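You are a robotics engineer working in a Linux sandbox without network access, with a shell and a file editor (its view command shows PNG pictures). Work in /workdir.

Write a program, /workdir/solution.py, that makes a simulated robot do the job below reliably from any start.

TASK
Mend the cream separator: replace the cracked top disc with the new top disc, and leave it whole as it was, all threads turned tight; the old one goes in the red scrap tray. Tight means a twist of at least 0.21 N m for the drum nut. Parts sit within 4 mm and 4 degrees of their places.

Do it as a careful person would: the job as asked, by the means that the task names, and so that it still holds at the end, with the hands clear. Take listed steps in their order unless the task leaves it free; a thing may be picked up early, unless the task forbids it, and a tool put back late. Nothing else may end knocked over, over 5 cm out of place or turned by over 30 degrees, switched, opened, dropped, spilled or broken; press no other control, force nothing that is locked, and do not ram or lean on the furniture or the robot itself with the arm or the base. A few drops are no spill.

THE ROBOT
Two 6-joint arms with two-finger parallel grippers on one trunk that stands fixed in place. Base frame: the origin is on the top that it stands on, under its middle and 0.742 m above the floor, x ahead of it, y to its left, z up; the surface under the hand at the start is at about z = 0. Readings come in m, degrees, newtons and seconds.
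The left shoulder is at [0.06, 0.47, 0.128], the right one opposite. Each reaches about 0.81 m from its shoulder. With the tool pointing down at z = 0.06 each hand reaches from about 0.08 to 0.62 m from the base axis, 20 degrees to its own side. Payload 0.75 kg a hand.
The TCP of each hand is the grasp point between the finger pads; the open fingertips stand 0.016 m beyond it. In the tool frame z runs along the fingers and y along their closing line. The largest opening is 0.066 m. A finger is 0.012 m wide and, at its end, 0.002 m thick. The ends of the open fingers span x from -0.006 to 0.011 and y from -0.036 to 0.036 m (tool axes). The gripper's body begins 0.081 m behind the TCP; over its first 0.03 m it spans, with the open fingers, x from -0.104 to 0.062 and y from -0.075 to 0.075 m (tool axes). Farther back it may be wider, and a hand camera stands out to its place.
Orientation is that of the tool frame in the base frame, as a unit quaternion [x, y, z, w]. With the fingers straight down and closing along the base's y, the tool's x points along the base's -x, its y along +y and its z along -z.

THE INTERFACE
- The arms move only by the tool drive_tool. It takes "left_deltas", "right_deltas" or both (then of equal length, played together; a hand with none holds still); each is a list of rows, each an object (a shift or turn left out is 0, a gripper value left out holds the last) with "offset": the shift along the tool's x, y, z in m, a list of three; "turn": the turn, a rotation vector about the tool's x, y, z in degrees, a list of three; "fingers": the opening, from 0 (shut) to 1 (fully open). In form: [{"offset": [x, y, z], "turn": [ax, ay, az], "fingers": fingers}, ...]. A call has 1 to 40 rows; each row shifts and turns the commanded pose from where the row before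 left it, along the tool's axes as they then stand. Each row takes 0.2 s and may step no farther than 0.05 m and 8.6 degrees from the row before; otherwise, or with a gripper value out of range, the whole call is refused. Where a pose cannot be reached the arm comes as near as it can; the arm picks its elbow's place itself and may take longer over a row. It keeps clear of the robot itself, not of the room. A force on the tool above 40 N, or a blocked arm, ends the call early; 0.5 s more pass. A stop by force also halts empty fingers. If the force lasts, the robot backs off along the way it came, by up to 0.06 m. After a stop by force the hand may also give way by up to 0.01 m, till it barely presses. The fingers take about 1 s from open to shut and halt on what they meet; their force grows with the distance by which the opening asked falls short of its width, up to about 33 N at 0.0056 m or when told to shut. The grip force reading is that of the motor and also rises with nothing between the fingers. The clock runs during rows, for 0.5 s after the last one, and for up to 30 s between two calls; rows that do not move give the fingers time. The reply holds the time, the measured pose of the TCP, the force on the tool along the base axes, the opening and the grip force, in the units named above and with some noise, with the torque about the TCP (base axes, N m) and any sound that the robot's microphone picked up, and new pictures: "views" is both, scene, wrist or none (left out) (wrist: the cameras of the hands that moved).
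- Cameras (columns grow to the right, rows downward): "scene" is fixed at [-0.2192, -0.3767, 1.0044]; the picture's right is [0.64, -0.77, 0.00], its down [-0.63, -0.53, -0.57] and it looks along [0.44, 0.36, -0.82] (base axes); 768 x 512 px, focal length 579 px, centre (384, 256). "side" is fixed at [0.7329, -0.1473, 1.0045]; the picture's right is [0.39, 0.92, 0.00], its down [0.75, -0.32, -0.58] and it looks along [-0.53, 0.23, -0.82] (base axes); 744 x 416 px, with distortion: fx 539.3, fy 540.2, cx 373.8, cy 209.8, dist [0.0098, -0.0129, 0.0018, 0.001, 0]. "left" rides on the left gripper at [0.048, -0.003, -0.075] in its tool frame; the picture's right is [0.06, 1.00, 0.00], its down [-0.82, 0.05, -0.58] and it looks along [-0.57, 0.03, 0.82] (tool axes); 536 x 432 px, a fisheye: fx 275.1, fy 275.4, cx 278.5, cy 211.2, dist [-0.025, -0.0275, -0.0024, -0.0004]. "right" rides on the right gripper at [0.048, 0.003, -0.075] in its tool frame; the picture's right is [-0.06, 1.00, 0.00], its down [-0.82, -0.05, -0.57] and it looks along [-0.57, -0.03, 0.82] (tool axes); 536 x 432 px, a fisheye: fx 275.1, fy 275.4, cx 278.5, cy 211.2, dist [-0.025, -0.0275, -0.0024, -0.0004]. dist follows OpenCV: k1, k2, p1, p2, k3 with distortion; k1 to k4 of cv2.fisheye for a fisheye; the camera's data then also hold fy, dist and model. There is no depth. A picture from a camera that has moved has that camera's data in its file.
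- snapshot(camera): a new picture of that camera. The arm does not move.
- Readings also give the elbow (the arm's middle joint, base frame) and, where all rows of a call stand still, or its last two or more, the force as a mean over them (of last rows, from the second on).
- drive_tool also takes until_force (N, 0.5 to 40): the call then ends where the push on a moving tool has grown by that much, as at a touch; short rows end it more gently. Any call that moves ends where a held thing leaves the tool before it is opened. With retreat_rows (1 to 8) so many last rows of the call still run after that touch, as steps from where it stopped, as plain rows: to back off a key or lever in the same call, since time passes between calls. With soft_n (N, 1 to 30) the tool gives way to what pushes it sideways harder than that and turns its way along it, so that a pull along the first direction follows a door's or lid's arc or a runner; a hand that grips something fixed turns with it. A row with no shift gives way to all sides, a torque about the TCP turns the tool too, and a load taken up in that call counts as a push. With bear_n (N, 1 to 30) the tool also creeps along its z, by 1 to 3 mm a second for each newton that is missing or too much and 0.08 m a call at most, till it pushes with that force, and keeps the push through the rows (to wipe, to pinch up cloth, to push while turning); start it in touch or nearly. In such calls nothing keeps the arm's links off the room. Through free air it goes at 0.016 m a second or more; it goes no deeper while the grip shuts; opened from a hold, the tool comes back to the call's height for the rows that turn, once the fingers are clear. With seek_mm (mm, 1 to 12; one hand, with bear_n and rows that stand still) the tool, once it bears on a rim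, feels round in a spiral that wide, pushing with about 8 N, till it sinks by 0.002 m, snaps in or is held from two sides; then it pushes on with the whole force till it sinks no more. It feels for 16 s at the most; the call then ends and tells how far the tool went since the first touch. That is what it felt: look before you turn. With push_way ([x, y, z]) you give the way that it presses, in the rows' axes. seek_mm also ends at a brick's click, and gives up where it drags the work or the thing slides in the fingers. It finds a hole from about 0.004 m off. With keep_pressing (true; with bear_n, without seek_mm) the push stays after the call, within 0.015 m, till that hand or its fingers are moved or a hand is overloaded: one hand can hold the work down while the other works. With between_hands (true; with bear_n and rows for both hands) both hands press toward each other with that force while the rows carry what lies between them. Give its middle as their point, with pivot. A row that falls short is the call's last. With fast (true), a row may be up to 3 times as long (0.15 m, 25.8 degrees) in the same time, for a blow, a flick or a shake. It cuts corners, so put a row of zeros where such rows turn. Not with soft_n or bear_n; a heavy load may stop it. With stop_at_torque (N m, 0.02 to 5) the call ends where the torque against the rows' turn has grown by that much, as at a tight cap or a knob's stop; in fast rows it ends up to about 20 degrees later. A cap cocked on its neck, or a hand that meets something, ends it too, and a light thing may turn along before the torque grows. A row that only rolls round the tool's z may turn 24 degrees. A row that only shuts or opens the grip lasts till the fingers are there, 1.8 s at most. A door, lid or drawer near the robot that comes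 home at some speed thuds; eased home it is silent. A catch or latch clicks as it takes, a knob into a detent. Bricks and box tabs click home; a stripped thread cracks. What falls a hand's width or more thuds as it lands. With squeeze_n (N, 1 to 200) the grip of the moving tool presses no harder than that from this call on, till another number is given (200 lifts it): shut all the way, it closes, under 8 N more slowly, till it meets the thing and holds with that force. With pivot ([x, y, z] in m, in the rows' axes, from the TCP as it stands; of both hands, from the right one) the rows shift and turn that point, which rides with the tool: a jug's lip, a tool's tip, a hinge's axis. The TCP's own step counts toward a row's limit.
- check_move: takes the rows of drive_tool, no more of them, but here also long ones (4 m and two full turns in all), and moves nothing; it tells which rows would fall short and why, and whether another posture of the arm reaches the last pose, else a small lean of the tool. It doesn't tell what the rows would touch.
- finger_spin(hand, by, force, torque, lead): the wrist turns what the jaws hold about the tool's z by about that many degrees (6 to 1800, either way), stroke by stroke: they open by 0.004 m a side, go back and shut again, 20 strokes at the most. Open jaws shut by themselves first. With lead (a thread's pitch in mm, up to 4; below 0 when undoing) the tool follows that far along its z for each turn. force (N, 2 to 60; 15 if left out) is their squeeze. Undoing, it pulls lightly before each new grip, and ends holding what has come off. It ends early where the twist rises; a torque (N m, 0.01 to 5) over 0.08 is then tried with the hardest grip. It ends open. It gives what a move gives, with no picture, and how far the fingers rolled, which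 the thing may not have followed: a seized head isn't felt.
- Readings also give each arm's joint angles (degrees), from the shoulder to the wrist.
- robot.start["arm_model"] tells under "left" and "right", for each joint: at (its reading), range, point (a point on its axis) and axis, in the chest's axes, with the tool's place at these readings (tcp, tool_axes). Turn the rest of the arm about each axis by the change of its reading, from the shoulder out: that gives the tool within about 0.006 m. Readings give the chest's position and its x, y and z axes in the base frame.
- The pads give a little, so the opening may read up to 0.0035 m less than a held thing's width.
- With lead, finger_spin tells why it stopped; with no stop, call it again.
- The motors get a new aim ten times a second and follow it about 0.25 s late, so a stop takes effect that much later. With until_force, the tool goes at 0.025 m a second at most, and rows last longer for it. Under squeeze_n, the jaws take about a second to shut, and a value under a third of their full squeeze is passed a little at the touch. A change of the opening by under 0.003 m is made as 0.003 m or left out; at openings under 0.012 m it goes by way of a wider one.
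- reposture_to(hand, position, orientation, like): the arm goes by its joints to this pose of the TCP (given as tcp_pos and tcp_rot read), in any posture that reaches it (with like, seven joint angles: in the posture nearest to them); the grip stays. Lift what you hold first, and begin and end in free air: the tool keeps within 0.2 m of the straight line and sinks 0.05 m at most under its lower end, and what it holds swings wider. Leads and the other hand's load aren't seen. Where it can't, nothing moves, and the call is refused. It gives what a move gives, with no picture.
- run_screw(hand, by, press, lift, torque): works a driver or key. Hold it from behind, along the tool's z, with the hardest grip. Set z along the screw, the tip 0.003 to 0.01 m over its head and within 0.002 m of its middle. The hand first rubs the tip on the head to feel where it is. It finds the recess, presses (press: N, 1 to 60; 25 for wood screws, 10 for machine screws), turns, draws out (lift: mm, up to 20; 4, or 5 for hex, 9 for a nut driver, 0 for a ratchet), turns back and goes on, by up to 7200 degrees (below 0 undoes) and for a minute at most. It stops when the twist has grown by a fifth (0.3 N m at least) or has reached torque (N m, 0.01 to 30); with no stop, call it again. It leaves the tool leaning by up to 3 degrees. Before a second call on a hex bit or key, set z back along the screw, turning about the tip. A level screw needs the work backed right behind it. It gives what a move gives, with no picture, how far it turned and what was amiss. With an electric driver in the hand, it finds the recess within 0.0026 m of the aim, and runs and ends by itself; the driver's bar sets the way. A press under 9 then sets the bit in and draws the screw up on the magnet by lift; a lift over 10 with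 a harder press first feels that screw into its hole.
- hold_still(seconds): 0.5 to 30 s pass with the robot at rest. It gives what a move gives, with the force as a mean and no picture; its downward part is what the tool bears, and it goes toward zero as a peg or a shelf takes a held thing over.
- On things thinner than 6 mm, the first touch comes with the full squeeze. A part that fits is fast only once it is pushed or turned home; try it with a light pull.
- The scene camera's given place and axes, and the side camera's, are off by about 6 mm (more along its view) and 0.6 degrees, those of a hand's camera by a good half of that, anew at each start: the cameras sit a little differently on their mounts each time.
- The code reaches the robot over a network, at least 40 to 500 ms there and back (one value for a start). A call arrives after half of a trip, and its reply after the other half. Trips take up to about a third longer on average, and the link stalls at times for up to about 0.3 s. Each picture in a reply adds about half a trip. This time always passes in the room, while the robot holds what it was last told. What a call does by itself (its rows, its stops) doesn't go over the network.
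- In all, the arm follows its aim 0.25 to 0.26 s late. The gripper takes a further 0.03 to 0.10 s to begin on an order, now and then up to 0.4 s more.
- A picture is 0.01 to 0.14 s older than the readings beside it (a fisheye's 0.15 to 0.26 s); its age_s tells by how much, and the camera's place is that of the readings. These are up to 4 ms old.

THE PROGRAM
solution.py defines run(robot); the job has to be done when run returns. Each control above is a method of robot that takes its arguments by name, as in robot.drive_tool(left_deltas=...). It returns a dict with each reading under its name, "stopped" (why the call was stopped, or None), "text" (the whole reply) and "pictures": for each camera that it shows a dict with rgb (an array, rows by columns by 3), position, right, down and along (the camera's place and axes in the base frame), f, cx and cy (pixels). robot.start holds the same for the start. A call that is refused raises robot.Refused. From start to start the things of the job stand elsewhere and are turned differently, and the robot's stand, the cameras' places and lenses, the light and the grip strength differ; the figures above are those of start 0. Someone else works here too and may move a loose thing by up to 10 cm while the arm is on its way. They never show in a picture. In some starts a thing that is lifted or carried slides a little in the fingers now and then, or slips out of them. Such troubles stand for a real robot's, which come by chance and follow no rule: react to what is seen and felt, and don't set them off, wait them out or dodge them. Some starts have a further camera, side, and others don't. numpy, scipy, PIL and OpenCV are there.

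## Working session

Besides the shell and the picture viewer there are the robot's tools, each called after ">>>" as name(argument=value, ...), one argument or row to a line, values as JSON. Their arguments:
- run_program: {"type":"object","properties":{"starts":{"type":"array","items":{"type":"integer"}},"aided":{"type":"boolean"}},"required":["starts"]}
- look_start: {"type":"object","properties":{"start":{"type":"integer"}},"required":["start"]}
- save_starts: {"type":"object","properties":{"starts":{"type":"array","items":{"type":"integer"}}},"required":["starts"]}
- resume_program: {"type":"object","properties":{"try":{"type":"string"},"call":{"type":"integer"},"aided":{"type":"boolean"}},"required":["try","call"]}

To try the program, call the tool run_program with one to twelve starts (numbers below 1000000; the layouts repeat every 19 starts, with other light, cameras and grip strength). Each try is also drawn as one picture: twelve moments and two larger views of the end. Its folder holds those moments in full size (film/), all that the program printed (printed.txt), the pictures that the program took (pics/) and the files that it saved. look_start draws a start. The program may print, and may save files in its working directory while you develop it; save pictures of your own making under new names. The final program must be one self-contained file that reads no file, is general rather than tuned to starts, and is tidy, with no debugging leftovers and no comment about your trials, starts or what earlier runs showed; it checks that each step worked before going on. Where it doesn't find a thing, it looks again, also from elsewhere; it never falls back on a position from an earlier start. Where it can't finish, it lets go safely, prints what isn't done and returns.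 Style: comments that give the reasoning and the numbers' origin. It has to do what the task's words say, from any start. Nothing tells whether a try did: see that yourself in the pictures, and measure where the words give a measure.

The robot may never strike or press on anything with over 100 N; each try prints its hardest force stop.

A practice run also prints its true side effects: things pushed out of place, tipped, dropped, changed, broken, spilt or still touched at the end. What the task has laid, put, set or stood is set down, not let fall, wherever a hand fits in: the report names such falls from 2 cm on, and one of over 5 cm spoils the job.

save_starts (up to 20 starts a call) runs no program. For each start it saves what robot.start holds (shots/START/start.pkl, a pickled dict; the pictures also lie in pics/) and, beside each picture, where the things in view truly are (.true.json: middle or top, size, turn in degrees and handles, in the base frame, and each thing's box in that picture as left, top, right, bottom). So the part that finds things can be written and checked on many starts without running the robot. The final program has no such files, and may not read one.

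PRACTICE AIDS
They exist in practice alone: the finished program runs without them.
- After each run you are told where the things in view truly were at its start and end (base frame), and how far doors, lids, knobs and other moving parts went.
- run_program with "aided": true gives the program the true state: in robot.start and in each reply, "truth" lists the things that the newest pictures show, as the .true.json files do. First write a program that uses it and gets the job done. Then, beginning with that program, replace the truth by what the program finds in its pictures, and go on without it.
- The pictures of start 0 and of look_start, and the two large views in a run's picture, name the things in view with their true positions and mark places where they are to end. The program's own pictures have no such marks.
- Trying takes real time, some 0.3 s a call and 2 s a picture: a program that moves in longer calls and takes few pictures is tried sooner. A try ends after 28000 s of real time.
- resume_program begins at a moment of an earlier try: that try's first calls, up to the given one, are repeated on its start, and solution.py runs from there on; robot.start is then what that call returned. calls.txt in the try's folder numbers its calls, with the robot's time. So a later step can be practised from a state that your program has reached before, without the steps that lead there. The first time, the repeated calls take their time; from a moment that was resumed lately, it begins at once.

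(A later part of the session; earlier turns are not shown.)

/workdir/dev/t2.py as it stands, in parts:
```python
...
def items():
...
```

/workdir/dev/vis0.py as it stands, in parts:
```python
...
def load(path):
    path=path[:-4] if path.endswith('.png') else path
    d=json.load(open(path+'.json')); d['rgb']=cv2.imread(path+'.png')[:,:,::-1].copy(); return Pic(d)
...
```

```bash
cd /workdir; cat src/b_sight.py
```

```text
# ------------------------------------------------------------------ where things are believed to be

class Frame:
    """A pose relative to a parent (or to the room), with its error as a part of the belief."""

    def __init__(self, belief, local, covariance, parent=None):
        self.belief, self.local, self.parent = belief, local, parent
        self.index = belief.add(self, covariance)

    def pose(self):
        return self.local if self.parent is None else self.parent.pose() @ self.local

    def jacobian(self):
        """The twist of this frame in the room per unit of each of the belief's errors."""
        J = np.zeros((6, len(self.belief.covariance))) if self.parent is None else self.parent.jacobian()
        J[:, self.index] += adjoint(self.pose())
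        return J

    def correct(self, error):
        self.local = self.local @ screw(error)

    def loosen(self, covariance):
        """Admits that the frame may have moved by that much, in its own axes."""
        self.belief.covariance[self.index, self.index] += covariance

    def reset(self, local, covariance, parent=None):
        """Forgets all that was known of the pose."""
        self.local, self.parent = local, parent
        self.belief.covariance[self.index] = self.belief.covariance[:, self.index] = 0
        self.loosen(covariance)

    def hand_to(self, parent):
        """From now on the frame rides with another parent. Its place and doubt stay."""
        T, before = self.pose(), self.jacobian()
        self.parent, self.local = parent, T if parent is None else inverse(parent.pose()) @ T
        change = np.eye(len(self.belief.covariance))
        change[self.index] += adjoint(inverse(T)) @ (before - self.jacobian())
        self.belief.covariance = change @ self.belief.covariance @ change.T


class Part(Frame):
    """A thing on the table. Its frame lies in the middle of its foot, z up along its axis."""

    def __init__(self, belief, name, shapes):
        super().__init__(belief, pose((0, 0, -9)), np.zeros((6, 6)))
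        self.name, self.shapes = name, shapes
        belief.parts.append(self)


class Belief:
    """One Kalman filter over the errors of arms, cameras and parts. Every picture ties some of
    them together, so the arms are calibrated while the parts are measured."""

    def __init__(self):
        self.frames, self.parts, self.covariance = [], [], np.zeros((0, 0))

    def add(self, frame, covariance):
        index = slice(len(self.covariance), len(self.covariance) + len(covariance))
        self.frames.append(frame)
        self.covariance = np.pad(self.covariance, (0, len(covariance)))
        self.covariance[index, index] = covariance
        return index

    def correct(self, errors):
        for frame in self.frames:
            frame.correct(errors[frame.index])

    def learn(self, rows, misses, sigmas):
        """Takes in that rows @ errors equals misses, give or take sigmas."""
        gain = self.covariance @ rows.T @ np.linalg.inv(rows @ self.covariance @ rows.T + np.diag(np.square(sigmas)))
        self.correct(gain @ misses)
        self.covariance = self.covariance - gain @ rows @ self.covariance


# ------------------------------------------------------------------ pictures

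class View:
    """One picture with its lens and the frame of its camera."""

    BINS = 8        # edges are sorted by their direction into so many bins

    def __init__(self, picture, camera):
        self.camera, self.rgb = camera, picture["rgb"]
        self.focal = np.array([picture["f"], picture.get("fy", picture["f"])])
        self.centre = np.array([picture["cx"], picture["cy"]]) - 0.5      # pixel centres are whole numbers here
        self.fisheye = picture.get("model") == "fisheye"
        self.lens = np.array(picture.get("dist", np.zeros(5)), float)
        self.image = cv2.GaussianBlur(self.rgb.astype(np.float32), (0, 0), 0.7)
        self.open = np.zeros(self.rgb.shape[:2], np.uint8)       # 1 where the room can be seen
        self.open[3:-3, 3:-3] = 1
        self.nearness = {}

    def project(self, points):
        """The pixels of points given in the camera's axes."""
        x, y, z = np.moveaxis(points, -1, 0)
        k = self.lens
        if self.fisheye:
            r = np.hypot(x, y) + 1e-12
            angle = np.minimum(np.arctan2(r, z), 1.35)           # the lens's polynomial folds back beyond
            s = angle * angle
            scale = angle * (1 + s * (k[0] + s * (k[1] + s * (k[2] + s * k[3])))) / r
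            u, v = x * scale, y * scale
        else:
            x, y = (np.clip(c / np.maximum(z, MM), -1.5, 1.5) for c in (x, y))
            s = x * x + y * y
            scale = 1 + s * (k[0] + s * (k[1] + s * k[4]))
            u = x * scale + 2 * k[2] * x * y + k[3] * (s + 2 * x * x)
            v = y * scale + 2 * k[3] * x * y + k[2] * (s + 2 * y * y)
        return np.stack([u, v], -1) * self.focal + self.centre

    def pixels(self, points):
        return self.project(carry(inverse(self.camera.pose()), points))

    def read(self, layer, pixels, *first):
        """The values of a map at these pixels; beyond the picture, those of its border."""
        height, width = layer.shape[-2:]
        column = np.clip(pixels[..., 0] + 0.5, 0, width - 1).astype(int)
        row = np.clip(pixels[..., 1] + 0.5, 0, height - 1).astype(int)
        return layer[(*first, row, column)]

    def edge_map(self, blur):
        """For each direction, how much nearer to such an edge a pixel is than those around it.
        Taking off the surroundings keeps busy patches, like the leaflet, from attracting a fit."""
        if not self.nearness:
            even = 100 * np.log(self.image + 60)                 # lifts the edges in the shade
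            dx, dy = cv2.Sobel(even, -1, 1, 0), cv2.Sobel(even, -1, 0, 1)
            edges = cv2.Canny((4 * dx).astype(np.int16), (4 * dy).astype(np.int16), 40, 75, L2gradient=True) > 0
            way = np.arctan2(np.sum(2 * dx * dy, 2), np.sum(dx * dx - dy * dy, 2)) / (2 * np.pi) * self.BINS
            apart = [np.abs((way - b + self.BINS / 2) % self.BINS - self.BINS / 2) for b in range(self.BINS)]
            self.nearness[0] = [cv2.distanceTransform(np.uint8(~(edges & (a < 0.9) & (self.open > 0))), cv2.DIST_L2, 3)
                                for a in apart]
        if blur not in self.nearness:
            near = [np.exp(-0.5 * np.square(d / blur)) for d in self.nearness[0]]
            self.nearness[blur] = np.array([(n - 0.7 * cv2.blur(n, (41, 41))) * self.open for n in near])
        return self.nearness[blur]

    def snap(self, pixels, normals, sigma):
        """How far along its normal the likeliest edge lies from each pixel, and how sure that is."""
        steps = np.arange(-np.ceil(2.5 * sigma) - 1, np.ceil(2.5 * sigma) + 1.1, 0.5)
        line = pixels[:, None] + steps[:, None] * normals[:, None]
        colours = 0
        for aside in (-1.5, 0, 1.5):                             # a mean along the edge quiets the grain
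            grid = np.float32(line + aside * (normals[:, None, ::-1] * [1, -1]))
            colours = colours + cv2.remap(self.image, grid[..., 0], grid[..., 1], cv2.INTER_CUBIC) / 3
        slope = np.linalg.norm(colours[:, 2:] - colours[:, :-2], axis=2)
        before, here, after = slope[:, :-2], slope[:, 1:-1], slope[:, 2:]
        peak = (here >= before) & (here > after)
        offsets = steps[2:-2] + peak * 0.25 * (before - after) / np.minimum(before - 2 * here + after, -1e-6)
        faint = 0.03 * (colours[:, 2:-2].mean(2) + 60)           # the slope that grain and wood alone give
        sure = peak * here ** 2 / (here ** 2 + faint ** 2) * (0.6 + 0.4 * here / (here.max(1)[:, None] + 1e-6))
        best = np.argmax(sure * np.exp(-0.5 * np.square(offsets / sigma)), 1)
        each = np.arange(len(pixels))
        return offsets[each, best], sure[each, best]


class Outline:
    """The edges of some parts as one view ought to show them."""

    def __init__(self, view, parts, spacing=4.0):
        camera = view.camera.pose()
        eye, pieces = camera[:3, 3], []
        for number, part in enumerate(parts):
            T = part.pose()
            gap = spacing * np.linalg.norm(T[:3, 3] + 0.03 * T[:3, 2] - eye) / view.focal[0]
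            for shape in part.shapes:
                points, tangents, weights, outward = shape.contour(carry(inverse(T), eye), gap)
                pieces.append((carry(T, points), tangents @ T[:3, :3].T, weights, outward @ T[:3, :3].T,
                               np.full(len(points), number)))
        points, tangents, weights, outward, owners = map(np.concatenate, zip(*pieces))
        seen = np.ones(len(points), bool)
        for part in view.camera.belief.parts:
            back = inverse(part.pose())
            for shape in part.shapes:
                seen[seen] = ~shape.hides(carry(back, (points + 0.4 * MM * outward)[seen]), carry(back, eye))
        self.seen = seen
        self.points, self.weights, self.owners = points[seen], weights[seen], owners[seen]
        local = carry(inverse(camera), self.points)
        self.pixels = view.project(local)
        # How a pixel moves with its point, and from that the edge's normal in the picture.
        self.slopes = np.stack([view.project(local + 1e-5 * axis) - self.pixels for axis in camera[:3, :3]], 2) / 1e-5
        self.normals = unit(np.einsum("nij,nj->ni", self.slopes, tangents[seen]))[:, ::-1] * [1, -1]
        self.open = view.read(view.open, self.pixels) > 0


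class Fit:
    """Fits the edges of some parts to one view. All poses that the belief allows are written as
    a vector z of independent unit errors; z is searched by sampling and then polished."""

    def __init__(self, view, parts):
        self.view, self.parts, self.belief = view, parts, view.camera.belief
        relative = np.vstack([part.jacobian() - view.camera.jacobian() for part in parts])
        values, vectors = np.linalg.eigh(relative @ self.belief.covariance @ relative.T)
        self.errors = self.belief.covariance @ relative.T @ (vectors[:, values > 1e-11] / np.sqrt(values[values > 1e-11]))
        self.twists = (relative @ self.errors).reshape(len(parts), 6, -1)
        self.start = [frame.local.copy() for frame in self.belief.frames]
        self.z = np.zeros(self.errors.shape[1])
        self.eye = np.eye(len(self.z))

    def set(self, z):
        for frame, local in zip(self.belief.frames, self.start):
            frame.local = local.copy()
        self.belief.correct(self.errors @ z)
        self.z = z

    def motion(self, outline):
        """How the outline's points move with z."""
        twists = self.twists[outline.owners]
        return twists[:, :3] + np.cross(twists[:, 3:], outline.points[:, :, None], axis=1)

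    def guesses(self, count):
        """The likeliest values of z that lie apart, by a search that narrows from 8 to 2 px."""
        outline = Outline(self.view, self.parts)
        near = np.flatnonzero(np.linalg.norm(outline.pixels - self.view.centre, axis=1) < 400)
        if len(near) < 12:
            return [self.z]
        some = near[::len(near) // 160 + 1]
        motion = self.motion(outline)[some]
        flow = outline.slopes[some] @ motion
        metric = np.einsum("nij,nik->jk", flow, flow) / len(some)        # squared pixels per z
        if np.trace(metric) < 1.5 ** 2:
            return [self.z]
        camera = self.view.camera.pose()
        points, motion = carry(inverse(camera), outline.points[some]), (camera[:3, :3].T @ motion).reshape(-1, len(self.z))
        bins = np.round(np.arctan2(*outline.normals[some].T[::-1]) / np.pi * View.BINS).astype(int) % View.BINS
        weights = 40 * outline.weights[some] / outline.weights[some].sum()
        dice = np.random.default_rng(0)
        tries = np.vstack([self.z, 1.3 * dice.normal(size=(2500, len(self.z)))])
        for blur in (8, 8, 4, 4, 2, 2) if np.trace(metric) > 6 ** 2 else (4, 2, 2):
            pixels = self.view.project(np.float32(points + (tries @ motion.T).reshape(len(tries), -1, 3)))
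            scores = self.view.read(self.view.edge_map(blur), pixels, bins) @ weights - 0.25 * np.sum(tries ** 2, 1)
            left, best = tries[np.argsort(-scores)], []
            while len(left) and len(best) < 30:
                best.append(left[0])
                left = left[np.sum((left - left[0]) @ metric * (left - left[0]), 1) > (0.8 * blur) ** 2]
            jitter = np.linalg.cholesky(np.linalg.inv(3 * self.eye + metric / (0.4 * blur) ** 2))
            tries = np.vstack([best, np.repeat(best, 30, 0) + dice.normal(size=(30 * len(best), len(self.z))) @ jitter.T])
        return best[:count]

    def polish(self, z, sigmas):
        """Gauss-Newton steps from z. Returns how well the result fits."""
        self.set(z)
        outline = Outline(self.view, self.parts)
        shown = outline.open
        pixels, normals, owners = outline.pixels[shown], outline.normals[shown], outline.owners[shown]
        flow = (outline.slopes @ self.motion(outline))[shown]
        rows = np.einsum("ni,nij->nj", normals, flow)
        totals = np.bincount(owners, outline.weights[shown], len(self.parts))
        # The errors of neighbouring points go together, so a part counts as 80 points at the most.
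        weights = outline.weights[shown] / (1 + totals / 80)[owners]
        self.information, self.shown, self.support = 0 * self.eye, totals, 0 * totals
        if len(rows) < 8:
            return -np.inf
        for sigma in sigmas:
            offsets, sure = self.view.snap(pixels + flow @ (z - self.z), normals, sigma)
            match = sure * np.exp(-0.5 * np.square(offsets / sigma))
            self.information = rows.T @ (rows * (weights * match)[:, None]) / 0.7 ** 2
            z = z + np.linalg.solve(self.eye + self.information, rows.T @ (weights * match * offsets) / 0.7 ** 2 - z)
        self.set(z)
        self.support = np.bincount(owners, outline.weights[shown] * match, len(self.parts)) / (totals + 1e-9)
        return np.sum(weights * (match - 0.25)) - 0.5 * z @ z

    def search(self, count=6):
        results = [(self.polish(z, (2.5, 1.8, 1.2, 1.0)), self.z) for z in self.guesses(count)]
        self.score = self.polish(max(results, key=lambda result: result[0])[1], (1.5, 1.0, 1.0, 1.0))
        return self

    def accept(self):
        self.belief.covariance = self.belief.covariance - self.errors @ (
            self.eye - np.linalg.inv(self.eye + self.information)) @ self.errors.T

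    def reject(self):
        self.set(0 * self.z)
```

```bash
cd /workdir; cat src/c_parts.py src/d_arm.py
```

```text
# ------------------------------------------------------------------ the parts

def rounded(length, width, radius, height):
    """The corners of a rounded rectangle, in mm."""
    return [((length / 2 - radius) * np.sign(np.cos(middle)) + radius * np.cos(a),
             (width / 2 - radius) * np.sign(np.sin(middle)) + radius * np.sin(a), height)
            for middle in np.radians([45, 135, 225, 315]) for a in middle + np.radians([-45, -15, 15, 45])]


def pipe(height):
    """A spout's pipe, which leaves its ring along x and droops by 6 degrees."""
    return Lathe([(5, 0, 0, 0), (8, 0, 0, 1), (6.5, 54.7, 1, 0), (5, 54.7, 0.5, 0)],
                 pose((61 * MM, 0, height * MM), (0, 96.3 * DEG, 0)))


def label(half, low, high):
    """The red label on the base's cone, which faces along -x."""
    arc = np.radians(np.linspace(180 - half, 180 + half, 9))
    return Wire([(r * np.cos(a), r * np.sin(a), z) for (r, z), way in ((low, 1), (high, -1)) for a in arc[::way]], 1.5)


DISC = Lathe([(7.7, 21, 0.3, 0), (25, 0, 0, 0), (29.3, 0, 1, 1), (13, 20, 0.3, 1), (13, 33, 1, 0), (7.7, 33, 1.5, 0)])
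SHAPES = {
    "board": [Wire(rounded(320, 760, 1, 12), 0.5)],
    "base": [Lathe([(0, 0, 0, 0), (72.5, 0, 0.5, 0), (74, 12, 0, 1), (65, 67, 0, 0), (63.5, 70, 0.5, 0), (38, 70, 0.3, 0.6),
                    (38, 88.5, 0.6, 0), (36, 90, 0.6, 0), (23.3, 90, 1, 1), (8.8, 106, 0.3, 0), (6.7, 106, 0, 1), (6.7, 132, 0.5, 0),
                    (5.8, 132, 0, 1), (5.8, 143, 0, 0), (5, 144, 1, 0), (0, 144, 0, 0)]),
             label(28.4, (72.6, 21.7), (68.7, 46.6))],
    "old disc": [DISC],
    "new disc": [DISC],
    "hood": [Lathe([(33, 0, 0, 0), (36, 0, 0.7, 0.5), (36, 8, 1, 0.5), (19, 27, 0.7, 0.5), (19, 42, 1, 0), (7.7, 42, 1, 0),
                    (7.7, 38, 0.3, 0), (16, 38, 0, 0), (16, 26, 0, 0), (33, 7, 0, 0)])],
    "nut": [Lathe([(5.1, 0, 0.3, 0), (15, 0, 0.7, 0.7), (15, 12, 1, 0), (5.1, 12, 1, 0)])],
    "blue spout": [Lathe([(40, 0, 0.3, 0), (63, 0, 1, 1), (63, 40, 1, 0), (59, 40, 1, 0), (59, 4, 0.2, 0),
                          (43, 4, 0.2, 0), (43, 24, 0.7, 0), (40, 24, 0.7, 0)]), pipe(14.6)],
    "yellow spout": [Lathe([(40, 7, 0.3, 0), (53, 7, 0, 0), (53, 0, 0, 0), (56, 0, 0.5, 0.5), (56, 7, 0, 0), (63, 7, 1, 1),
                            (63, 47, 1, 0), (59, 47, 1, 0), (59, 11, 0.2, 0), (43, 11, 0.2, 0), (43, 31, 0.7, 0),
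                            (40, 31, 0.7, 0)]), pipe(22.2)],
    "bowl": [Lathe([(0, 7, 0, 0), (53, 7, 0, 0), (53, 0, 0, 0), (56, 0, 0.5, 0.5), (56, 7, 0, 0), (63, 7, 0.7, 1), (72, 33, 0, 1),
                    (76.4, 75, 1, 0), (71.8, 75, 0.7, 0), (68, 33, 0, 0), (60, 10.6, 1, 0), (3.5, 10.6, 1.5, 0), (0, 10.6, 0, 0)])],
    "tray": [Wire(rounded(125, 110, 10, 28))],
}


# ------------------------------------------------------------------ the arms

TIP = np.array([3, 0, 15.5]) * MM       # the middle between the fingertips, in the tool frame
FULL_OPENING = 0.066
ROLL_LIMIT = 160 * DEG                  # the wrist rolls to 175 degrees; the rest is kept for corrections

# The +y finger in mm, its y counted from half the opening, as measured in the hands' own pictures:
# its three sharpest edges, and a line round all of it that the camera sees.
FINGER_EDGES = [[(-1.2, 0.1, 14.5), (-22.8, 6.1, -44.4)], [(-1.5, -0.1, 15.1), (7.5, 0, 15.2)],
                [(8.9, 1.9, 15.3), (15.1, 15.5, -15.6)]]
FINGER_SHADOW = np.array([(-19, 5, -59), (-27, 5, -52), (-23, 5, -44), (-1.5, -1, 16.5), (9.5, 2.5, 16.5),
                          (16, 17, -14.5), (25, 20, -38), (25, 29, -39), (28, 33, -50)]) * MM


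class Arm(Frame):
    """A hand whose true pose is its reading, bent by errors that the pictures bring to light:
    six joint offsets, a shift of the arm's foot, and a rest that wanders as the arm moves.
    The sizes of these errors are those found by fitting pictures taken all over the table."""

    LASTING = np.square(np.r_[np.array([1.5, 0.6, 0.6, 3, 1.6, 1.6]) * DEG, [2 * MM] * 3])
    WANDER = spread(0.8, 0.8, 0.2, 0.25)

    def __init__(self, robot, belief, side):
        self.robot, self.side, self.held = robot, side, None
        model = robot.start["arm_model"][side]
        joints = np.array(model["point"])
        self.shoulder = joints[1] + robot.start["chest position"]
        self.upper, self.fore, self.hand = np.linalg.norm([joints[3] - joints[1], joints[5] - joints[3],
                                                           joints[5] - model["tcp"]], axis=1)
        super().__init__(belief, np.zeros(15), block_diag(np.diag(self.LASTING), self.WANDER))
        self.reading = None
        self.take(robot.start)
        self.mount = inverse(self.reading) @ camera_pose(robot.start["pictures"][side])
        self.camera = Frame(belief, self.mount.copy(), spread(3, 4, 0.3, 0.3), self)

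    # -- kinematics

    def posture(self, at, way):
        """Wrist, elbow and the axes of elbow, forearm and wrist for tools at 'at' that point
        along 'way', with the elbow up. Takes single vectors or arrays of them."""
        wrist = at - self.hand * way
        span = wrist - self.shoulder
        length = np.linalg.norm(span, axis=-1, keepdims=True)
        across = unit(np.cross(UP, span))
        along = np.minimum((length ** 2 + self.upper ** 2 - self.fore ** 2) / (2 * length), self.upper)
        elbow = self.shoulder + unit(span) * along + np.cross(unit(span), across) * np.sqrt(self.upper ** 2 - along ** 2)
        forearm = unit(wrist - elbow)
        return wrist, elbow, across, forearm, unit(np.cross(forearm, way))

    def roll(self, T):
        """The angle of the last joint for these tool poses."""
        hinge = self.posture(T[..., :3, 3], T[..., :3, 2])[4]
        return np.arctan2(np.sum(np.cross(hinge, T[..., :3, 1]) * T[..., :3, 2], -1), np.sum(hinge * T[..., :3, 1], -1))

    def poses(self, at, way, roll):
        """The tool poses with these places, directions and angles of the last joint."""
        hinge, roll = self.posture(at, way)[4], np.asarray(roll)[..., None]
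        closing = hinge * np.cos(roll) + np.cross(way, hinge) * np.sin(roll)
        T = np.zeros(closing.shape[:-1] + (4, 4))
        T[..., :3, :] = np.stack(np.broadcast_arrays(np.cross(closing, way), closing, way, at), -1)
        T[..., 3, 3] = 1
        return T

    def strain(self, T):
        """A cost for each tool pose: 0 where the arm is at ease, infinite where it can't go.
        The wrist bends to 126 degrees, and below 20 the forearm would whirl round."""
        wrist, _, _, forearm, _ = self.posture(T[..., :3, 3], T[..., :3, 2])
        spare = self.upper + self.fore - np.linalg.norm(wrist - self.shoulder, axis=-1)
        bend = np.arccos(np.clip(np.sum(forearm * T[..., :3, 2], -1), -1, 1)) / DEG
        roll = np.abs(self.roll(T))
        fine = (spare > 10 * MM) & (spare < 0.42) & (bend > 20) & (bend < 120) & (roll < ROLL_LIMIT)
        return np.where(fine, np.square(np.maximum(1 - spare / 0.05, 0)) * 3 + 0.3 * np.square(roll / 2), np.inf)

    def twists(self, reading):
        wrist, elbow, across, forearm, hinge = self.posture(reading[:3, 3], reading[:3, 2])
        axes = np.array([UP, across, across, forearm, hinge, reading[:3, 2]])
        through = np.array([self.shoulder, self.shoulder, elbow, wrist, wrist, wrist])
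        return np.c_[np.r_[np.cross(through, axes).T, axes.T], np.eye(6, 3)]

    def truth(self, reading):
        return screw(self.twists(reading) @ self.local[:9]) @ reading @ screw(self.local[9:])

    def pose(self):
        return self.truth(self.reading)

    def jacobian(self):
        J = np.zeros((6, len(self.belief.covariance)))
        J[:, self.index] = np.c_[self.twists(self.reading), adjoint(self.pose())]
        return J

    def correct(self, error):
        self.local = self.local + error

    def register(self, reading):
        """Takes a new reading. The farther the hand has gone, the less the wandering error is known."""
        if self.reading is not None:
            step = inverse(self.reading) @ reading
            keep = np.exp(-np.linalg.norm(step[:3, 3]) / 0.15 - np.linalg.norm(turn_of(step)) / 2 - 0.01)
            wander = slice(self.index.start + 9, self.index.stop)
            self.local[9:] *= keep
            self.belief.covariance[wander] *= keep
            self.belief.covariance[:, wander] *= keep
            self.belief.covariance[wander, wander] += (1 - keep ** 2) * self.WANDER
        self.reading = reading

    # -- motion

    def take(self, reply):
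        self.register(pose(reply[self.side + "_tcp_pos"], Rotation.from_quat(reply[self.side + "_tcp_rot"]).as_matrix()))
        self.opening = reply[self.side + "_opening"]
        self.torque = np.array(reply[self.side + "_wrist_torque"])

    def drive(self, rows, **stops):
        """Plays the rows. Returns whether all of them ran."""
        for first in range(0, len(rows), 40):
            reply = self.robot.drive_tool(**{self.side + "_deltas": rows[first:first + 40]}, views="none", **stops)
            self.take(reply)
            if reply["stopped"]:
                return False
        return True

    def line(self, start, end, count):
        """Poses along the straight line, rolling the way that the wrist's stops allow."""
        t = np.linspace(0, 1, count + 1)[:, None]
        return self.poses(start[:3, 3] * (1 - t) + end[:3, 3] * t, unit(start[:3, 2] * (1 - t) + end[:3, 2] * t),
                          self.roll(start) * (1 - t[:, 0]) + self.roll(end) * t[:, 0])

    def move(self, *targets, step=0.03, **stops):
        """Moves the true tool through these poses. The rows are laid from the reading on, so the
        joints' friction makes the hand fall short by some millimetres, but never overshoot."""
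        rows, start = [], self.reading
        for target in targets:
            end = target
            for _ in range(3):
                end = end @ inverse(self.truth(end)) @ target
            rough = self.line(start, end, 12)
            swing = 12 * max(np.linalg.norm(turn_of(inverse(a) @ b)) for a, b in zip(rough, rough[1:]))
            path = self.line(start, end, int(max(np.linalg.norm(end[:3, 3] - start[:3, 3]) / step, swing / (7 * DEG))) + 1)
            for a, b in zip(path, path[1:]):
                change = inverse(a) @ b
                rows.append({"offset": change[:3, 3].tolist(), "turn": (turn_of(change) / DEG).tolist()})
            start = end
        return self.drive(rows + [{}], **stops)

    def settle(self, target, within=1 * MM, height=1 * MM, point=TIP):
        """Corrects until a point of the tool is that near its place, sideways and in height.
        The big joints break loose in jumps of about 2 mm, so the last bit is left to the wrist."""
        for _ in range(7):
            now = self.pose()
            miss = carry(target, point) - carry(now, point)
            aside = np.linalg.norm(miss[:2])
            near = abs(miss[2]) < height and np.linalg.norm(turn_of(inverse(now) @ target)) < 1.2 * DEG
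            if near and aside < within:
                return True
            if near and aside < 2 * MM:
                wrist = carry(now, -self.hand * UP)
                lever = carry(now, point) - wrist
                self.move(pose(wrist, np.cross(lever, miss * [1, 1, 0]) / (lever @ lever)) @ pose(-wrist) @ now)
            else:
                self.move(target, step=0.01)
        return False

    def lower(self, target, force):
        """Goes gently to a pose below, or until something bears the hand. Returns the height left.
        Friction alone can trip the stop on force, so only two stops in one place count."""
        stops = []
        for _ in range(6):
            ran = self.move(target, step=4 * MM, until_force=force)
            left = self.pose()[2, 3] - target[2, 3]
            if left < 1.5 * MM or not ran and stops and stops[-1] - left < 1 * MM:
                break
            stops += [] if ran else [left]
        return left

    def spin(self, angle, lead=0.0, step=24 * DEG, **stops):
        """Rolls the tool about its own axis, going ahead by 'lead' for each full turn."""
        count = int(abs(angle) / step) + 1
        row = {"turn": [0, 0, angle / count / DEG]}
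        rows = []
        for _ in range(count):
            rows.append(dict(row, offset=[0, 0, lead * angle / count / (2 * np.pi)]))
        return self.drive(rows, **stops)

    def fingers(self, opening):
        self.drive([{"fingers": min(opening / FULL_OPENING, 1.0)}, {}])

    def balls(self, opening):
        """Balls (x, y, z, radius) in the tool frame that cover the fingers, the gripper's body and its camera."""
        half = opening / 2 / MM
        fingers = [(x, sign * (half + y), z, r) for sign in (1, -1)
                   for x, y, z, r in ((3, 1, 11, 6), (2, 6, -5, 12), (0, 11, -25, 20), (0, 15, -48, 28))]
        body = [(x, y, -106, 27) for x in (-80, -25, 40) for y in (-52, 0, 52)]
        return np.array(fingers + body + [(60, 0, -90, 32), (0, 0, -160, 60), (0, 0, -210, 55)]) * MM
```

```bash
cd /workdir; cat dev/lib.py dev/t2.py; cat dev/base1.py
```

```text
"""loads the engine from src and adds dev helpers"""
import glob,os,pickle,json,sys,time
for _f in ['a_geometry','b_sight','c_parts']:
    exec(compile(open(f'/workdir/src/{_f}.py').read(),f'/workdir/src/{_f}.py','exec'))
np.set_printoptions(precision=3, suppress=True, linewidth=200)
NAMES={'separator board':'board','separator base':'base','cracked top disc':'old disc','new top disc':'new disc','drum hood':'hood','drum nut':'nut','skim milk spout':'blue spout','cream spout':'yellow spout','milk bowl':'bowl','red scrap tray':'tray'}
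def readlog(run):
    out=[]
    with open(run+'/log.pkl','rb') as f:
        while True:
            try: out.append(pickle.load(f))
            except EOFError: break
    return out
def campose(p):
    R=np.array([p['right'],p['down'],p['along']],float).T; u,_,vt=np.linalg.svd(R); return pose(p['position'],u@vt)
def truepose(t):
    n=NAMES[t['name']]; c=np.array(t['centre']); h=t['size'][2]; yaw=t['yaw']*DEG
    if n in('board','base'): yaw+=np.pi/2
    T=pose(c-[0,0,h/2],(0,0,yaw))
    if 'spout' in n: T=T@pose((-0.026,0,0))
    return T
def draw(view,parts,S=1.5,text=''):
    im=cv2.resize(view.rgb,None,fx=S,fy=S,interpolation=cv2.INTER_CUBIC)
    m=cv2.resize(view.open,im.shape[1::-1],interpolation=cv2.INTER_NEAREST); cs,_=cv2.findContours(m,cv2.RETR_LIST,cv2.CHAIN_APPROX_SIMPLE); cv2.drawContours(im,cs,-1,(0,90,255),1)
    if parts:
        o=Outline(view,parts); px=o.pixels[o.open]
        if len(px):
            off,sure=view.snap(px,o.normals[o.open],1.0); g=sure*np.exp(-.5*off**2)
            for (u,v),k in zip(px,g):
                x,y=int(round((u+.5)*S-1)),int(round((v+.5)*S-1)); im[max(y,0):y+2,max(x,0):x+2]=(0,255,0) if k>0.4 else (255,0,255)
    if view.fisheye: im=im[::-1,::-1].copy()
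    for k,l in enumerate(text.split('\n')): cv2.putText(im,l,(3,14+14*k),0,0.45,(0,0,0),3); cv2.putText(im,l,(3,14+14*k),0,0.45,(0,255,255),1)
    return im
def sheet(ims,cols=3,out='/workdir/v/a.png'):
    h=max(i.shape[0] for i in ims); w=max(i.shape[1] for i in ims)
    W=np.zeros((h*((len(ims)+cols-1)//cols),w*min(cols,len(ims)),3),np.uint8)
    for k,i in enumerate(ims): W[k//cols*h:k//cols*h+i.shape[0],k%cols*w:k%cols*w+i.shape[1]]=i
    cv2.imwrite(out,W[:,:,::-1])
exec(open('/workdir/dev/lib.py').read())
L,MT=pickle.load(open('/workdir/dev/finger.pkl','rb'))
FING=np.array([(-19,5,-59),(-27,5,-52),(-23,5,-44),(-1.5,-1,16.5),(9.5,2.5,16.5),(16,17,-14.5),(25,20,-38),(25,29,-39),(28,33,-50)])
def mask(view,mount,op):
    h,w=view.open.shape; yy,xx=np.mgrid[:h,:w]; view.open[np.hypot(xx-view.centre[0],yy-view.centre[1])>278]=0
    for sg in (1,-1):
        C=(FING*MM+[0,op/2,0])*[1,sg,1]
        P=view.project(carry(inverse(mount),np.vstack([np.linspace(a,b,4) for a,b in zip(C[:-1],C[1:])])))
        x=w if sg>0 else 0
        cv2.fillPoly(view.open,[np.int32(np.vstack([P,[(x,P[-1,1]),(x,h),(P[0,0],h)]]))],0)
SEAT={'base':12,'old disc':102,'hood':102,'nut':144,'blue spout':82,'yellow spout':115,'bowl':155}
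def items():
    state={}; 
    for t in json.load(open('/workdir/shots/0/pics/000_scene.true.json'))['things']:
        if t['name'] in NAMES: state[NAMES[t['name']]]=(truepose(t),t['tilt'])
    for n in ('old disc','hood','nut'): state[n]=(pose((0.305,-0.005,SEAT[n]*MM)),0)
    out=[]
    for run in ['003_start0','004_start0','010_start0']:
        for k,r in enumerate(readlog('/workdir/runs/'+run)):
            for t in r.get('truth',[]):
                if t['name'] in NAMES: state[NAMES[t['name']]]=(truepose(t),t['tilt'])
            if r['side']: last=r
            if k==0: continue
            for c,p in r.get('pictures',{}).items(): out.append(dict(tag=f'{run[:3]}.{k}.{c}',cam=c,pic=p,r=last,state=dict(state)))
    return out
def setup(it):
    b=Belief(); c=it['cam']; T=campose(it['pic']); r=it['r']
    if c in('left','right'):
        tool=pose(r[c+'_tcp_pos'],Rotation.from_quat(r[c+'_tcp_rot']).as_matrix())
        w=Frame(b,tool@pose((0,0,-0.15)),spread(8,8,2.5,2.5)); cam=Frame(b,pose((0,0,0.15))@MT[(0,c)],spread(0.01,0.01,0.01,0.01),w)
        v=View(it['pic'],cam); mask(v,MT[(0,c)],r[c+'_opening'])
    else:
        cam=Frame(b,T,spread(6,9,0.6,0.6)); v=View(it['pic'],cam)
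    P={}
    for n,(T,tilt) in it['state'].items():
        P[n]=Part(b,n,SHAPES[n]); lifted=T[2,3]>0.0135 and abs(T[2,3]-SEAT.get(n,0)*MM)>0.0012 or tilt>0
        a=max(tilt,1) if lifted else 0.05
        if n=='nut' and T[2,3]>0.146: a=2
        P[n].reset(T@pose((0,0,0.02)),spread(0.4+a*0.6,0.4+0.2*a,a,0.5)); P[n].local=T
    return b,v,P
def station(P): return [p for n,p in P.items() if n!='board' and np.linalg.norm(p.pose()[:2,3]-P['base'].pose()[:2,3])<0.02]
if __name__=='__main__':
    its=items(); print(len(its)); res={}
    for it in its:
        b,v,P=setup(it); g=station(P); t=time.time(); f=Fit(v,g).search(); f.accept()
        print(it['tag'],'%.1fs'%(time.time()-t),'score %.1f z %.1f'%(f.score,np.linalg.norm(f.z)),' '.join('%s %.2f/%d'%(p.name[:4],s,n) for p,s,n in zip(g,f.support,f.shown) if n>3))
        rest=[p for p in P.values() if p not in g and p.name!='new disc']
        if f.score>0:
            f2=Fit(v,rest); f2.polish(f2.z,(3,2,1.5)); f2.accept()
        res[it['tag']]=([fr.local for fr in b.frames],f.score)
        cv2.imwrite('/workdir/v/t2/%s.png'%it['tag'],draw(v,list(P.values()),1.5,it['tag'])[:,:,::-1])
    pickle.dump(res,open('/workdir/dev/t2.pkl','wb'))
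import numpy as np, cv2, time, os, pickle
from scipy.spatial.transform import Rotation as Rot
np.set_printoptions(precision=4, suppress=True, linewidth=200)
def down(yaw=0.0, pitch=0.0, roll=0.0):
    return Rot.from_euler('z', yaw, degrees=True) * Rot.from_euler('y', -pitch, degrees=True) * Rot.from_euler('x', roll, degrees=True) * Rot.from_quat([0, 1, 0, 0])
def pol(r, a, z=0): return np.array([r*np.cos(np.radians(a)), r*np.sin(np.radians(a)), z])
LOG=[]
def tr(r):
    return '; '.join('%s %s y%s t%s'%(t['name'],t['centre'],t['yaw'],t['tilt']) for t in r.get('truth',[]) if 'centre' in t and not any(k in t['name'] for k in ('leaflet','board','tray')))
class Arm:
    def __init__(s, robot, side):
        s.robot, s.side = robot, side
        s.take(robot.start)
        s.cp, s.cR = s.p.copy(), s.R
    def take(s, r):
        s.r = r
        s.p = np.array(r[s.side + '_tcp_pos']); s.R = Rot.from_quat(r[s.side + '_tcp_rot'])
        s.q = np.array(r[s.side + '_joint angles']); s.F = np.array(r[s.side + '_wrist_force']); s.T = np.array(r[s.side + '_wrist_torque'])
        s.opening = r[s.side + '_opening']; s.gf=r[s.side+'_grasp_force']
        LOG.append(dict(r, side=s.side)); pickle.dump(LOG[-1], open('log.pkl','ab'))
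        return r
    def rows(s, p, R, step=0.03, ang=7.0, fingers=None):
        n = int(max(1, np.ceil(np.linalg.norm(p - s.cp) / step), np.ceil(np.degrees((s.cR.inv() * R).magnitude()) / ang)))
        dp = (p - s.cp) / n; dr = (s.cR.inv() * R).as_rotvec() / n
        out = []; cur = s.cR
        for i in range(n):
            row = dict(offset=[float(v) for v in cur.inv().apply(dp)], turn=[float(v) for v in np.degrees(dr)])
            if fingers is not None: row['fingers'] = fingers
            out.append(row); cur = cur * Rot.from_rotvec(dr)
        return out
    def extra(s, r):
        return [l for l in r['text'].split('\n') if not l.startswith(('clock','left_','right_','chest','right joints','left joints'))]
    def say(s, what, p=None, R=None):
        p = s.cp if p is None else p; R = s.cR if R is None else R; r=s.r
        print('%d %.0fs'%(len(LOG),r['clock']), s.side[0], what, p.round(3), 'err', ((s.p - p) * 1000).round(1), np.degrees((s.R * R.inv()).as_rotvec()).round(1), 'F', s.F, 'T', s.T, 'op', s.opening, s.gf, r['stopped'] or '', s.extra(r) or '')
    def go(s, p, R=None, step=0.03, ang=7.0, fingers=None, still=0, quiet=False, **kw):
        p = np.array(p, float); R = s.cR if R is None else R
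        rows = s.rows(p, R, step, ang, fingers) + [{} if fingers is None else {'fingers': fingers}] * still
        for i in range(0, len(rows), 40):
            r = s.take(s.robot.drive_tool(**{s.side + '_deltas': rows[i:i + 40]}, **kw))
        s.cp, s.cR = p, R
        if not quiet: s.say('go')
        if r['stopped']: s.cp, s.cR = s.p.copy(), s.R
        return r
    def to(s, p, R=None, n=3, tol=0.001, views='none', **kw):
        """closed loop on the readings"""
        p = np.array(p, float); R = s.R if R is None else R
        s.go(p, R, still=1, quiet=True, **kw)
        for i in range(n):
            if np.linalg.norm(s.p-p)<tol and (s.R*R.inv()).magnitude()<0.008: break
            s.go(s.cp+(p-s.p), R*s.R.inv()*s.cR, still=1, quiet=True)
        if views!='none': s.go(s.cp, still=1, views=views, quiet=True)
        s.say('to%d'%i, p, R)
        if views!='none': print('    ', tr(s.r))
        return s.r
    def by(s, d, **kw): return s.go(s.cp+np.array(d), **kw)
    def grip(s, f, **kw):
        r=s.take(s.robot.drive_tool(**{s.side + '_deltas': [{'fingers':f},{},{}]}, **kw)); s.say('grip'); return r
def snap(robot,*cams):
    for c in cams:
        r=robot.snapshot(camera=c); pickle.dump(dict(r,side=None), open('log.pkl','ab'))
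    print('    ', tr(r))
```

View /workdir/start0/pics/000_scene.png

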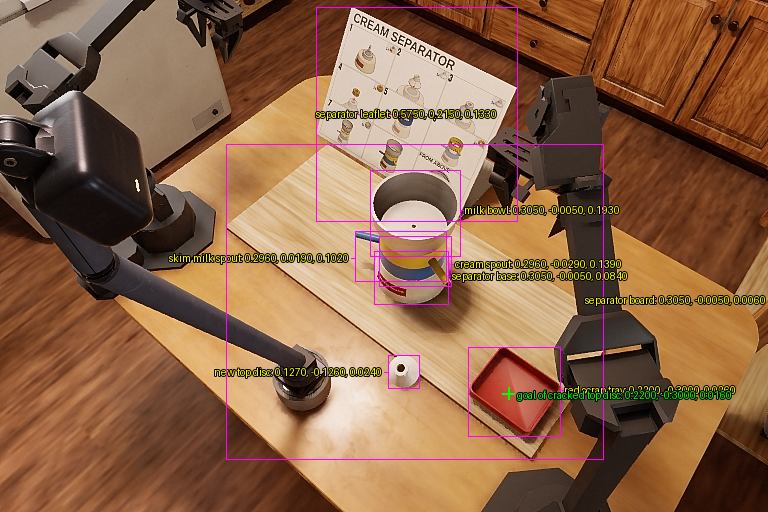

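View /workdir/start0/pics/000_side.png

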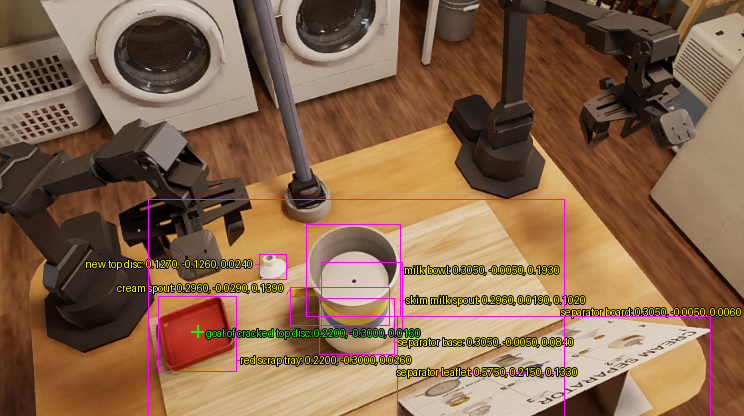

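```bash
cd /workdir; cat dev/mont.py; ls shots/0 shots/0/pics; python -c "
import pickle,json
s=pickle.load(open('shots/0/start.pkl','rb'))
print(s.keys()); print(s['arm_model']); print({k:{kk:(vv if kk!='rgb' else vv.shape) for kk,vv in v.items()} for k,v in s['pictures'].items()})
print(json.load(open('shots/0/pics/000_scene.true.json')))
"; cat dev/fitfinger.py | head -60
```

```text
import sys
from PIL import Image, ImageDraw
def mont(files, out, cols=3, scale=1.0, rot=False, crop=None):
    ims=[]
    for f in files:
        im=Image.open(f).convert('RGB')
        if crop: im=im.crop(crop)
        if rot: im=im.rotate(180)
        im=im.resize((int(im.width*scale),int(im.height*scale)),Image.LANCZOS)
        ImageDraw.Draw(im).text((3,3),f.split('/')[-1][:-4],fill=(0,255,0))
        ims.append(im)
    w=max(i.width for i in ims); h=max(i.height for i in ims)
    W=Image.new('RGB',(w*min(cols,len(ims)),h*((len(ims)+cols-1)//cols)))
    for k,im in enumerate(ims): W.paste(im,((k%cols)*w,(k//cols)*h))
    W.save(out)
if __name__=='__main__':
    import argparse
    a=argparse.ArgumentParser(); a.add_argument('files',nargs='+'); a.add_argument('-o',default='/workdir/v/a.png'); a.add_argument('-c',type=int,default=3); a.add_argument('-s',type=float,default=1); a.add_argument('-r',action='store_true'); a.add_argument('--crop',default=None)
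    a=a.parse_args(); mont(a.files,a.o,a.c,a.s,a.r,tuple(map(int,a.crop.split(','))) if a.crop else None)
shots/0:
pics
start.pkl

shots/0/pics:
000_left.json
000_left.png
000_left.true.json
000_right.json
000_right.png
000_right.true.json
000_scene.json
000_scene.png
000_scene.true.json
000_side.json
000_side.png
000_side.true.json
dict_keys(['stopped', 'text', 'clock', 'left_tcp_pos', 'left_tcp_rot', 'left_wrist_force', 'left_wrist_torque', 'left_opening', 'left_grasp_force', 'left_joint angles', 'left_elbow', 'right_tcp_pos', 'right_tcp_rot', 'right_wrist_force', 'right_wrist_torque', 'right_opening', 'right_grasp_force', 'right_joint angles', 'right_elbow', 'chest position', 'chest axes', 'pictures', 'arm_model'])
{'left': {'at': [0.2, -19.13, 0.01, 90.84, -0.16, 108.82, 0.06], 'range': [[-175.0, 175.0], [-104.0, 70.0], [0.0, 0.0], [2.0, 178.0], [-175.0, 175.0], [-105.0, 126.0], [-175.0, 175.0]], 'point': [[0.06, 0.47, -0.048], [0.06, 0.47, 0.0], [0.06, 0.47, 0.0], [0.018, 0.4701, 0.303], [0.2078, 0.4695, 0.3658], [0.3028, 0.4692, 0.3971], [0.3018, 0.4694, 0.2924]], 'axis': [[0.0, 0.0, -1.0], [0.0034, 1.0, 0.0], [0.0, 0.0, 0.0], [0.0034, 1.0, 0.0], [-0.9495, 0.0033, -0.3138], [0.0026, 1.0, 0.0026], [0.0092, -0.0026, 1.0]], 'slides': [False, False, False, False, False, False, False], 'tcp': [0.301, 0.4697, 0.1974], 'tool_axes': [[-1.0, 0.0007, 0.0084], [0.0007, 1.0, 0.0026], [-0.0084, 0.0026, -1.0]]}, 'right': {'at': [49.13, 6.93, 0.0, 50.21, 0.07, 123.65, 48.92], 'range': [[-175.0, 175.0], [-104.0, 70.0], [0.0, 0.0], [2.0, 178.0], [-175.0, 175.0], [-105.0, 126.0], [-175.0, 175.0]], 'point': [[0.06, -0.47, -0.048], [0.06, -0.47, 0.0], [0.06, -0.47, 0.0], [0.1224, -0.3979, 0.2907], [0.2323, -0.2709, 0.3992], [0.2873, -0.2073, 0.4534], [0.2862, -0.2084, 0.3487]], 'axis':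 [[0.0, 0.0, 1.0], [-0.7562, 0.6543, 0.0], [0.0, 0.0, 0.0], [-0.7562, 0.6543, 0.0], [0.5497, 0.6353, 0.5425], [-0.7567, 0.6538, 0.0011], [-0.0098, -0.0097, -0.9999]], 'slides': [False, False, False, False, False, False, False], 'tcp': [0.2854, -0.2093, 0.2537], 'tool_axes': [[-1.0, -0.0035, 0.0091], [-0.0036, 0.9999, -0.0097], [-0.009, -0.0097, -0.9999]]}}
{'scene': {'position': array([-0.2192, -0.3767,  1.0044]), 'right': array([ 0.6394, -0.7689,  0.    ]), 'down': array([-0.6316, -0.5252, -0.5703]), 'along': array([ 0.4385,  0.3646, -0.8214]), 'f': 579.3, 'cx': 384.0, 'cy': 256.0, 'age_s': 0.065, 'rgb': (512, 768, 3)}, 'right': {'position': array([ 0.2385, -0.2057,  0.4561]), 'right': array([ 0.0575,  0.9983, -0.0112]), 'down': array([ 0.8209, -0.041 ,  0.5696]), 'along': array([ 0.5682, -0.0419, -0.8218]), 'f': 275.1, 'cx': 278.5, 'cy': 211.2, 'fy': 275.4, 'dist': array([-0.025 , -0.0275, -0.0024, -0.0004]), 'model': 'fisheye', 'age_s': 0.181, 'rgb': (432, 536, 3)}, 'left': {'position': array([0.2541, 0.467 , 0.4013]), 'right': array([-0.0576,  0.9983,  0.0018]), 'down': array([0.8208, 0.0463, 0.5694]), 'along': array([ 0.5684,  0.0343, -0.8221]), 'f': 275.1, 'cx': 278.5, 'cy': 211.2, 'fy': 275.4, 'dist': array([-0.025 , -0.0275, -0.0024, -0.0004]), 'model': 'fisheye', 'age_s': 0.187, 'rgb': (432, 536, 3)}, 'side': {'position': array([ 0.7329, -0.1473,  1.0045]), 'right': array([0.3911, 0.9203, 0.    ]), 'down': array([ 0.7512, -0.3193, -0.5778]), 'along': array([-0.5318,  0.226 , -0.8162]), 'f': 539.3, 'cx': 373.8, 'cy': 209.8, 'fy': 540.2, 'dist': array([ 0.0098, -0.0129,  0.0018,  0.001 ,  0.    ]), 'model': 'radial', 'age_s': 0.098, 'rgb': (416, 744, 3)}}
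{'time_s': 0.0, 'things': [{'name': 'new top disc', 'centre': [0.127, -0.126, 0.024], 'size': [0.058, 0.055, 0.033], 'yaw': 156.0, 'tilt': 16, 'foot_top_z': [-0.003, 0.05], 'box': [388, 355, 419, 388]}, {'name': 'skim milk spout', 'centre': [0.296, 0.019, 0.102], 'size': [0.179, 0.127, 0.04], 'yaw': 110.0, 'tilt': 0, 'foot_top_z': [0.082, 0.122], 'box': [355, 231, 446, 281]}, {'name': 'cream spout', 'centre': [0.296, -0.029, 0.139], 'size': [0.179, 0.127, 0.047], 'yaw': -110.0, 'tilt': 0, 'foot_top_z': [0.115, 0.162], 'box': [379, 236, 451, 286]}, {'name': 'milk bowl', 'centre': [0.305, -0.005, 0.193], 'size': [0.152, 0.152, 0.075], 'yaw': -90.0, 'tilt': 0, 'foot_top_z': [0.155, 0.23], 'box': [370, 170, 460, 256]}, {'name': 'scrap', 'top': [0.22, -0.3, 0.016], 'size': [0.119, 0.104], 'yaw': -90.0}, {'name': 'red scrap tray', 'centre': [0.22, -0.3, 0.026], 'size': [0.125, 0.11, 0.028], 'yaw': -90.0, 'tilt': 0, 'foot_top_z': [0.012, 0.04], 'box': [468, 347, 560, 436]}, {'name': 'separator base', 'centre': [0.305, -0.005, 0.084], 'size': [0.148, 0.148, 0.144], 'yaw': -90.0, 'tilt': 0, 'foot_top_z': [0.012, 0.156], 'box': [374, 251, 448, 304]}, {'name': 'separator board', 'centre': [0.305, -0.005, 0.006], 'size': [0.76, 0.32, 0.012], 'yaw': -90.0, 'tilt': 0, 'foot_top_z': [0.0, 0.012], 'box': [226, 144, 603, 459]}, {'name': 'separator leaflet', 'centre': [0.575, 0.215, 0.133], 'size': [0.42, 0.193, 0.265], 'yaw': -90.0, 'tilt': 0, 'foot_top_z': [0.0, 0.265], 'box': [316, 7, 517, 221]}]}
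from eng0 import *
import sys
# groups: (side, [(pic, opening)])
groups=[]
for i in sorted(int(d) for d in os.listdir('../shots')):
    s=pickle.load(open(f'../shots/{i}/start.pkl','rb'))
    for side in ('left','right'): groups.append((side,[(Pic(s['pictures'][side]),0.066)],i))
extra={'left':[],'right':[]}
for run in ['003_start0','004_start0','010_start0']:
    for r in readlog('../runs/'+run):
        if r['side'] and r['side'] in r.get('pictures',{}): extra[r['side']].append((Pic(r['pictures'][r['side']]),r[r['side']+'_opening']))
groups[0][1].extend(extra['left']); groups[1][1].extend(extra['right'])
L0=np.array([[[-2.5,0.4,15],[-21,6.3,-45]],[[-1.5,0.2,17.5],[7.5,0.2,17.5]],[[8.6,2.6,15.5],[17,16,-15]]])/1000
L=L0.copy(); mt=np.zeros((len(groups),6))
def pts(L,op):
    P=[];D=[];I=[]
    for sg in (-1,1):
        for k,(a,b) in enumerate(L):
            n=[30,5,20][k]; t=(np.arange(n)+.5)/n
            P.append((a+t[:,None]*(b-a)+[0,op/2,0])*[1,sg,1]); D.append(np.tile((b-a)*[1,sg,1],(n,1))); I.append(np.c_[np.full(n,k),t,np.full(n,sg)])
    return np.vstack(P),np.vstack(D),np.vstack(I)
def cam(g): 
    T=MOUNT[groups[g][0]].copy(); T[:3,:3]=rv(mt[g,3:])@T[:3,:3]; T[:3,3]+=mt[g,:3]; return T
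# coarse start
for g,(side,ps,i) in enumerate(groups):
    pic,op=ps[0]; P,D,I=pts(L,op); T=cam(g); uv,J=dpx(pic,app(inv(T),P)); J=J@T[:3,:3].T
    tg=np.einsum('nij,nj->ni',J,D); tg/=np.linalg.norm(tg,axis=1)[:,None]; n=tg[:,::-1]*[1,-1]
    d,gr=profiles(pic,uv,n,45); sc=gr**2/(gr**2+15**2); A=-np.einsum('ni,nij->nj',n,J)
    G=np.stack(np.meshgrid(*[np.arange(-7,7.1,0.5)/1000]*3),-1).reshape(-1,3)
    idx=np.clip(np.round((G@A.T-d[0])*2).astype(int),0,len(d)-1); tot=sc[np.arange(len(uv)),idx].sum(1); mt[g,:3]=G[tot.argmax()]
for it,sig in enumerate([4,3,3,2,2,1.5,1.5,1,1,1,1,1]):
    N=18+6*len(groups); H=np.zeros((N,N)); b=np.zeros(N); st=[]
    for g,(side,ps,i) in enumerate(groups):
        for pic,op in ps:
            P,D,I=pts(L,op); T=cam(g); uv,J=dpx(pic,app(inv(T),P)); J=J@T[:3,:3].T
            tg=np.einsum('nij,nj->ni',J,D); tg/=np.linalg.norm(tg,axis=1)[:,None]; n=tg[:,::-1]*[1,-1]
            off,w=snap_edges(pic,uv,n,sig,15); a=np.einsum('ni,nij->nj',n,J); A=np.zeros((len(P),N))
            A[:,18+6*g:21+6*g]=-a; A[:,21+6*g:24+6*g]=-np.cross(P-T[:3,3],a)
            for j,(k,t,sg) in enumerate(I):
                k=int(k); A[j,6*k:6*k+3]=a[j]*[1,sg,1]*(1-t); A[j,6*k+3:6*k+6]=a[j]*[1,sg,1]*t
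            w=w/(1+(off/(0.7*sig))**2); st.append((np.sum(w*off**2),w.sum(),len(w)))
            w=w/(1 if len(ps)==1 else 4)
            H+=A.T@(A*w[:,None])/0.5**2; b+=A.T@(w*off)/0.5**2
    pr=np.r_[np.full(18,0.003),np.tile([0.002]*3+[0.004]*3,len(groups))]; x=np.r_[(L-L0).ravel(),mt.ravel()]
    dx=np.linalg.solve(H+np.diag(pr**-2),b-x/pr**2); L+=dx[:18].reshape(3,2,3); mt+=dx[18:].reshape(-1,6)
    st=np.sum(st,0); print(sig,np.sqrt(st[0]/st[1]),st[1]/st[2])
print((L*1000).round(1))
for k in (0,1): print((mt[k::2,:3]*1000).mean(0),(mt[k::2,:3]*1000).std(0),np.degrees(mt[k::2,3:]).mean(0),np.degrees(mt[k::2,3:]).std(0))
print(np.c_[mt[:10,:3]*1000,np.degrees(mt[:10,3:])].round(1))
pickle.dump((L,{(g[2],g[0]):cam(k) for k,g in enumerate(groups)}),open('finger.pkl','wb'))
ims=[]
for g,j in [(0,20),(1,50),(7,0),(10,0)]:
    pic,op=groups[g][1][j]; ims.append(show(pic,pic.px(app(inv(cam(g)),pts(L,op)[0])),1.5))
save(ims)
```

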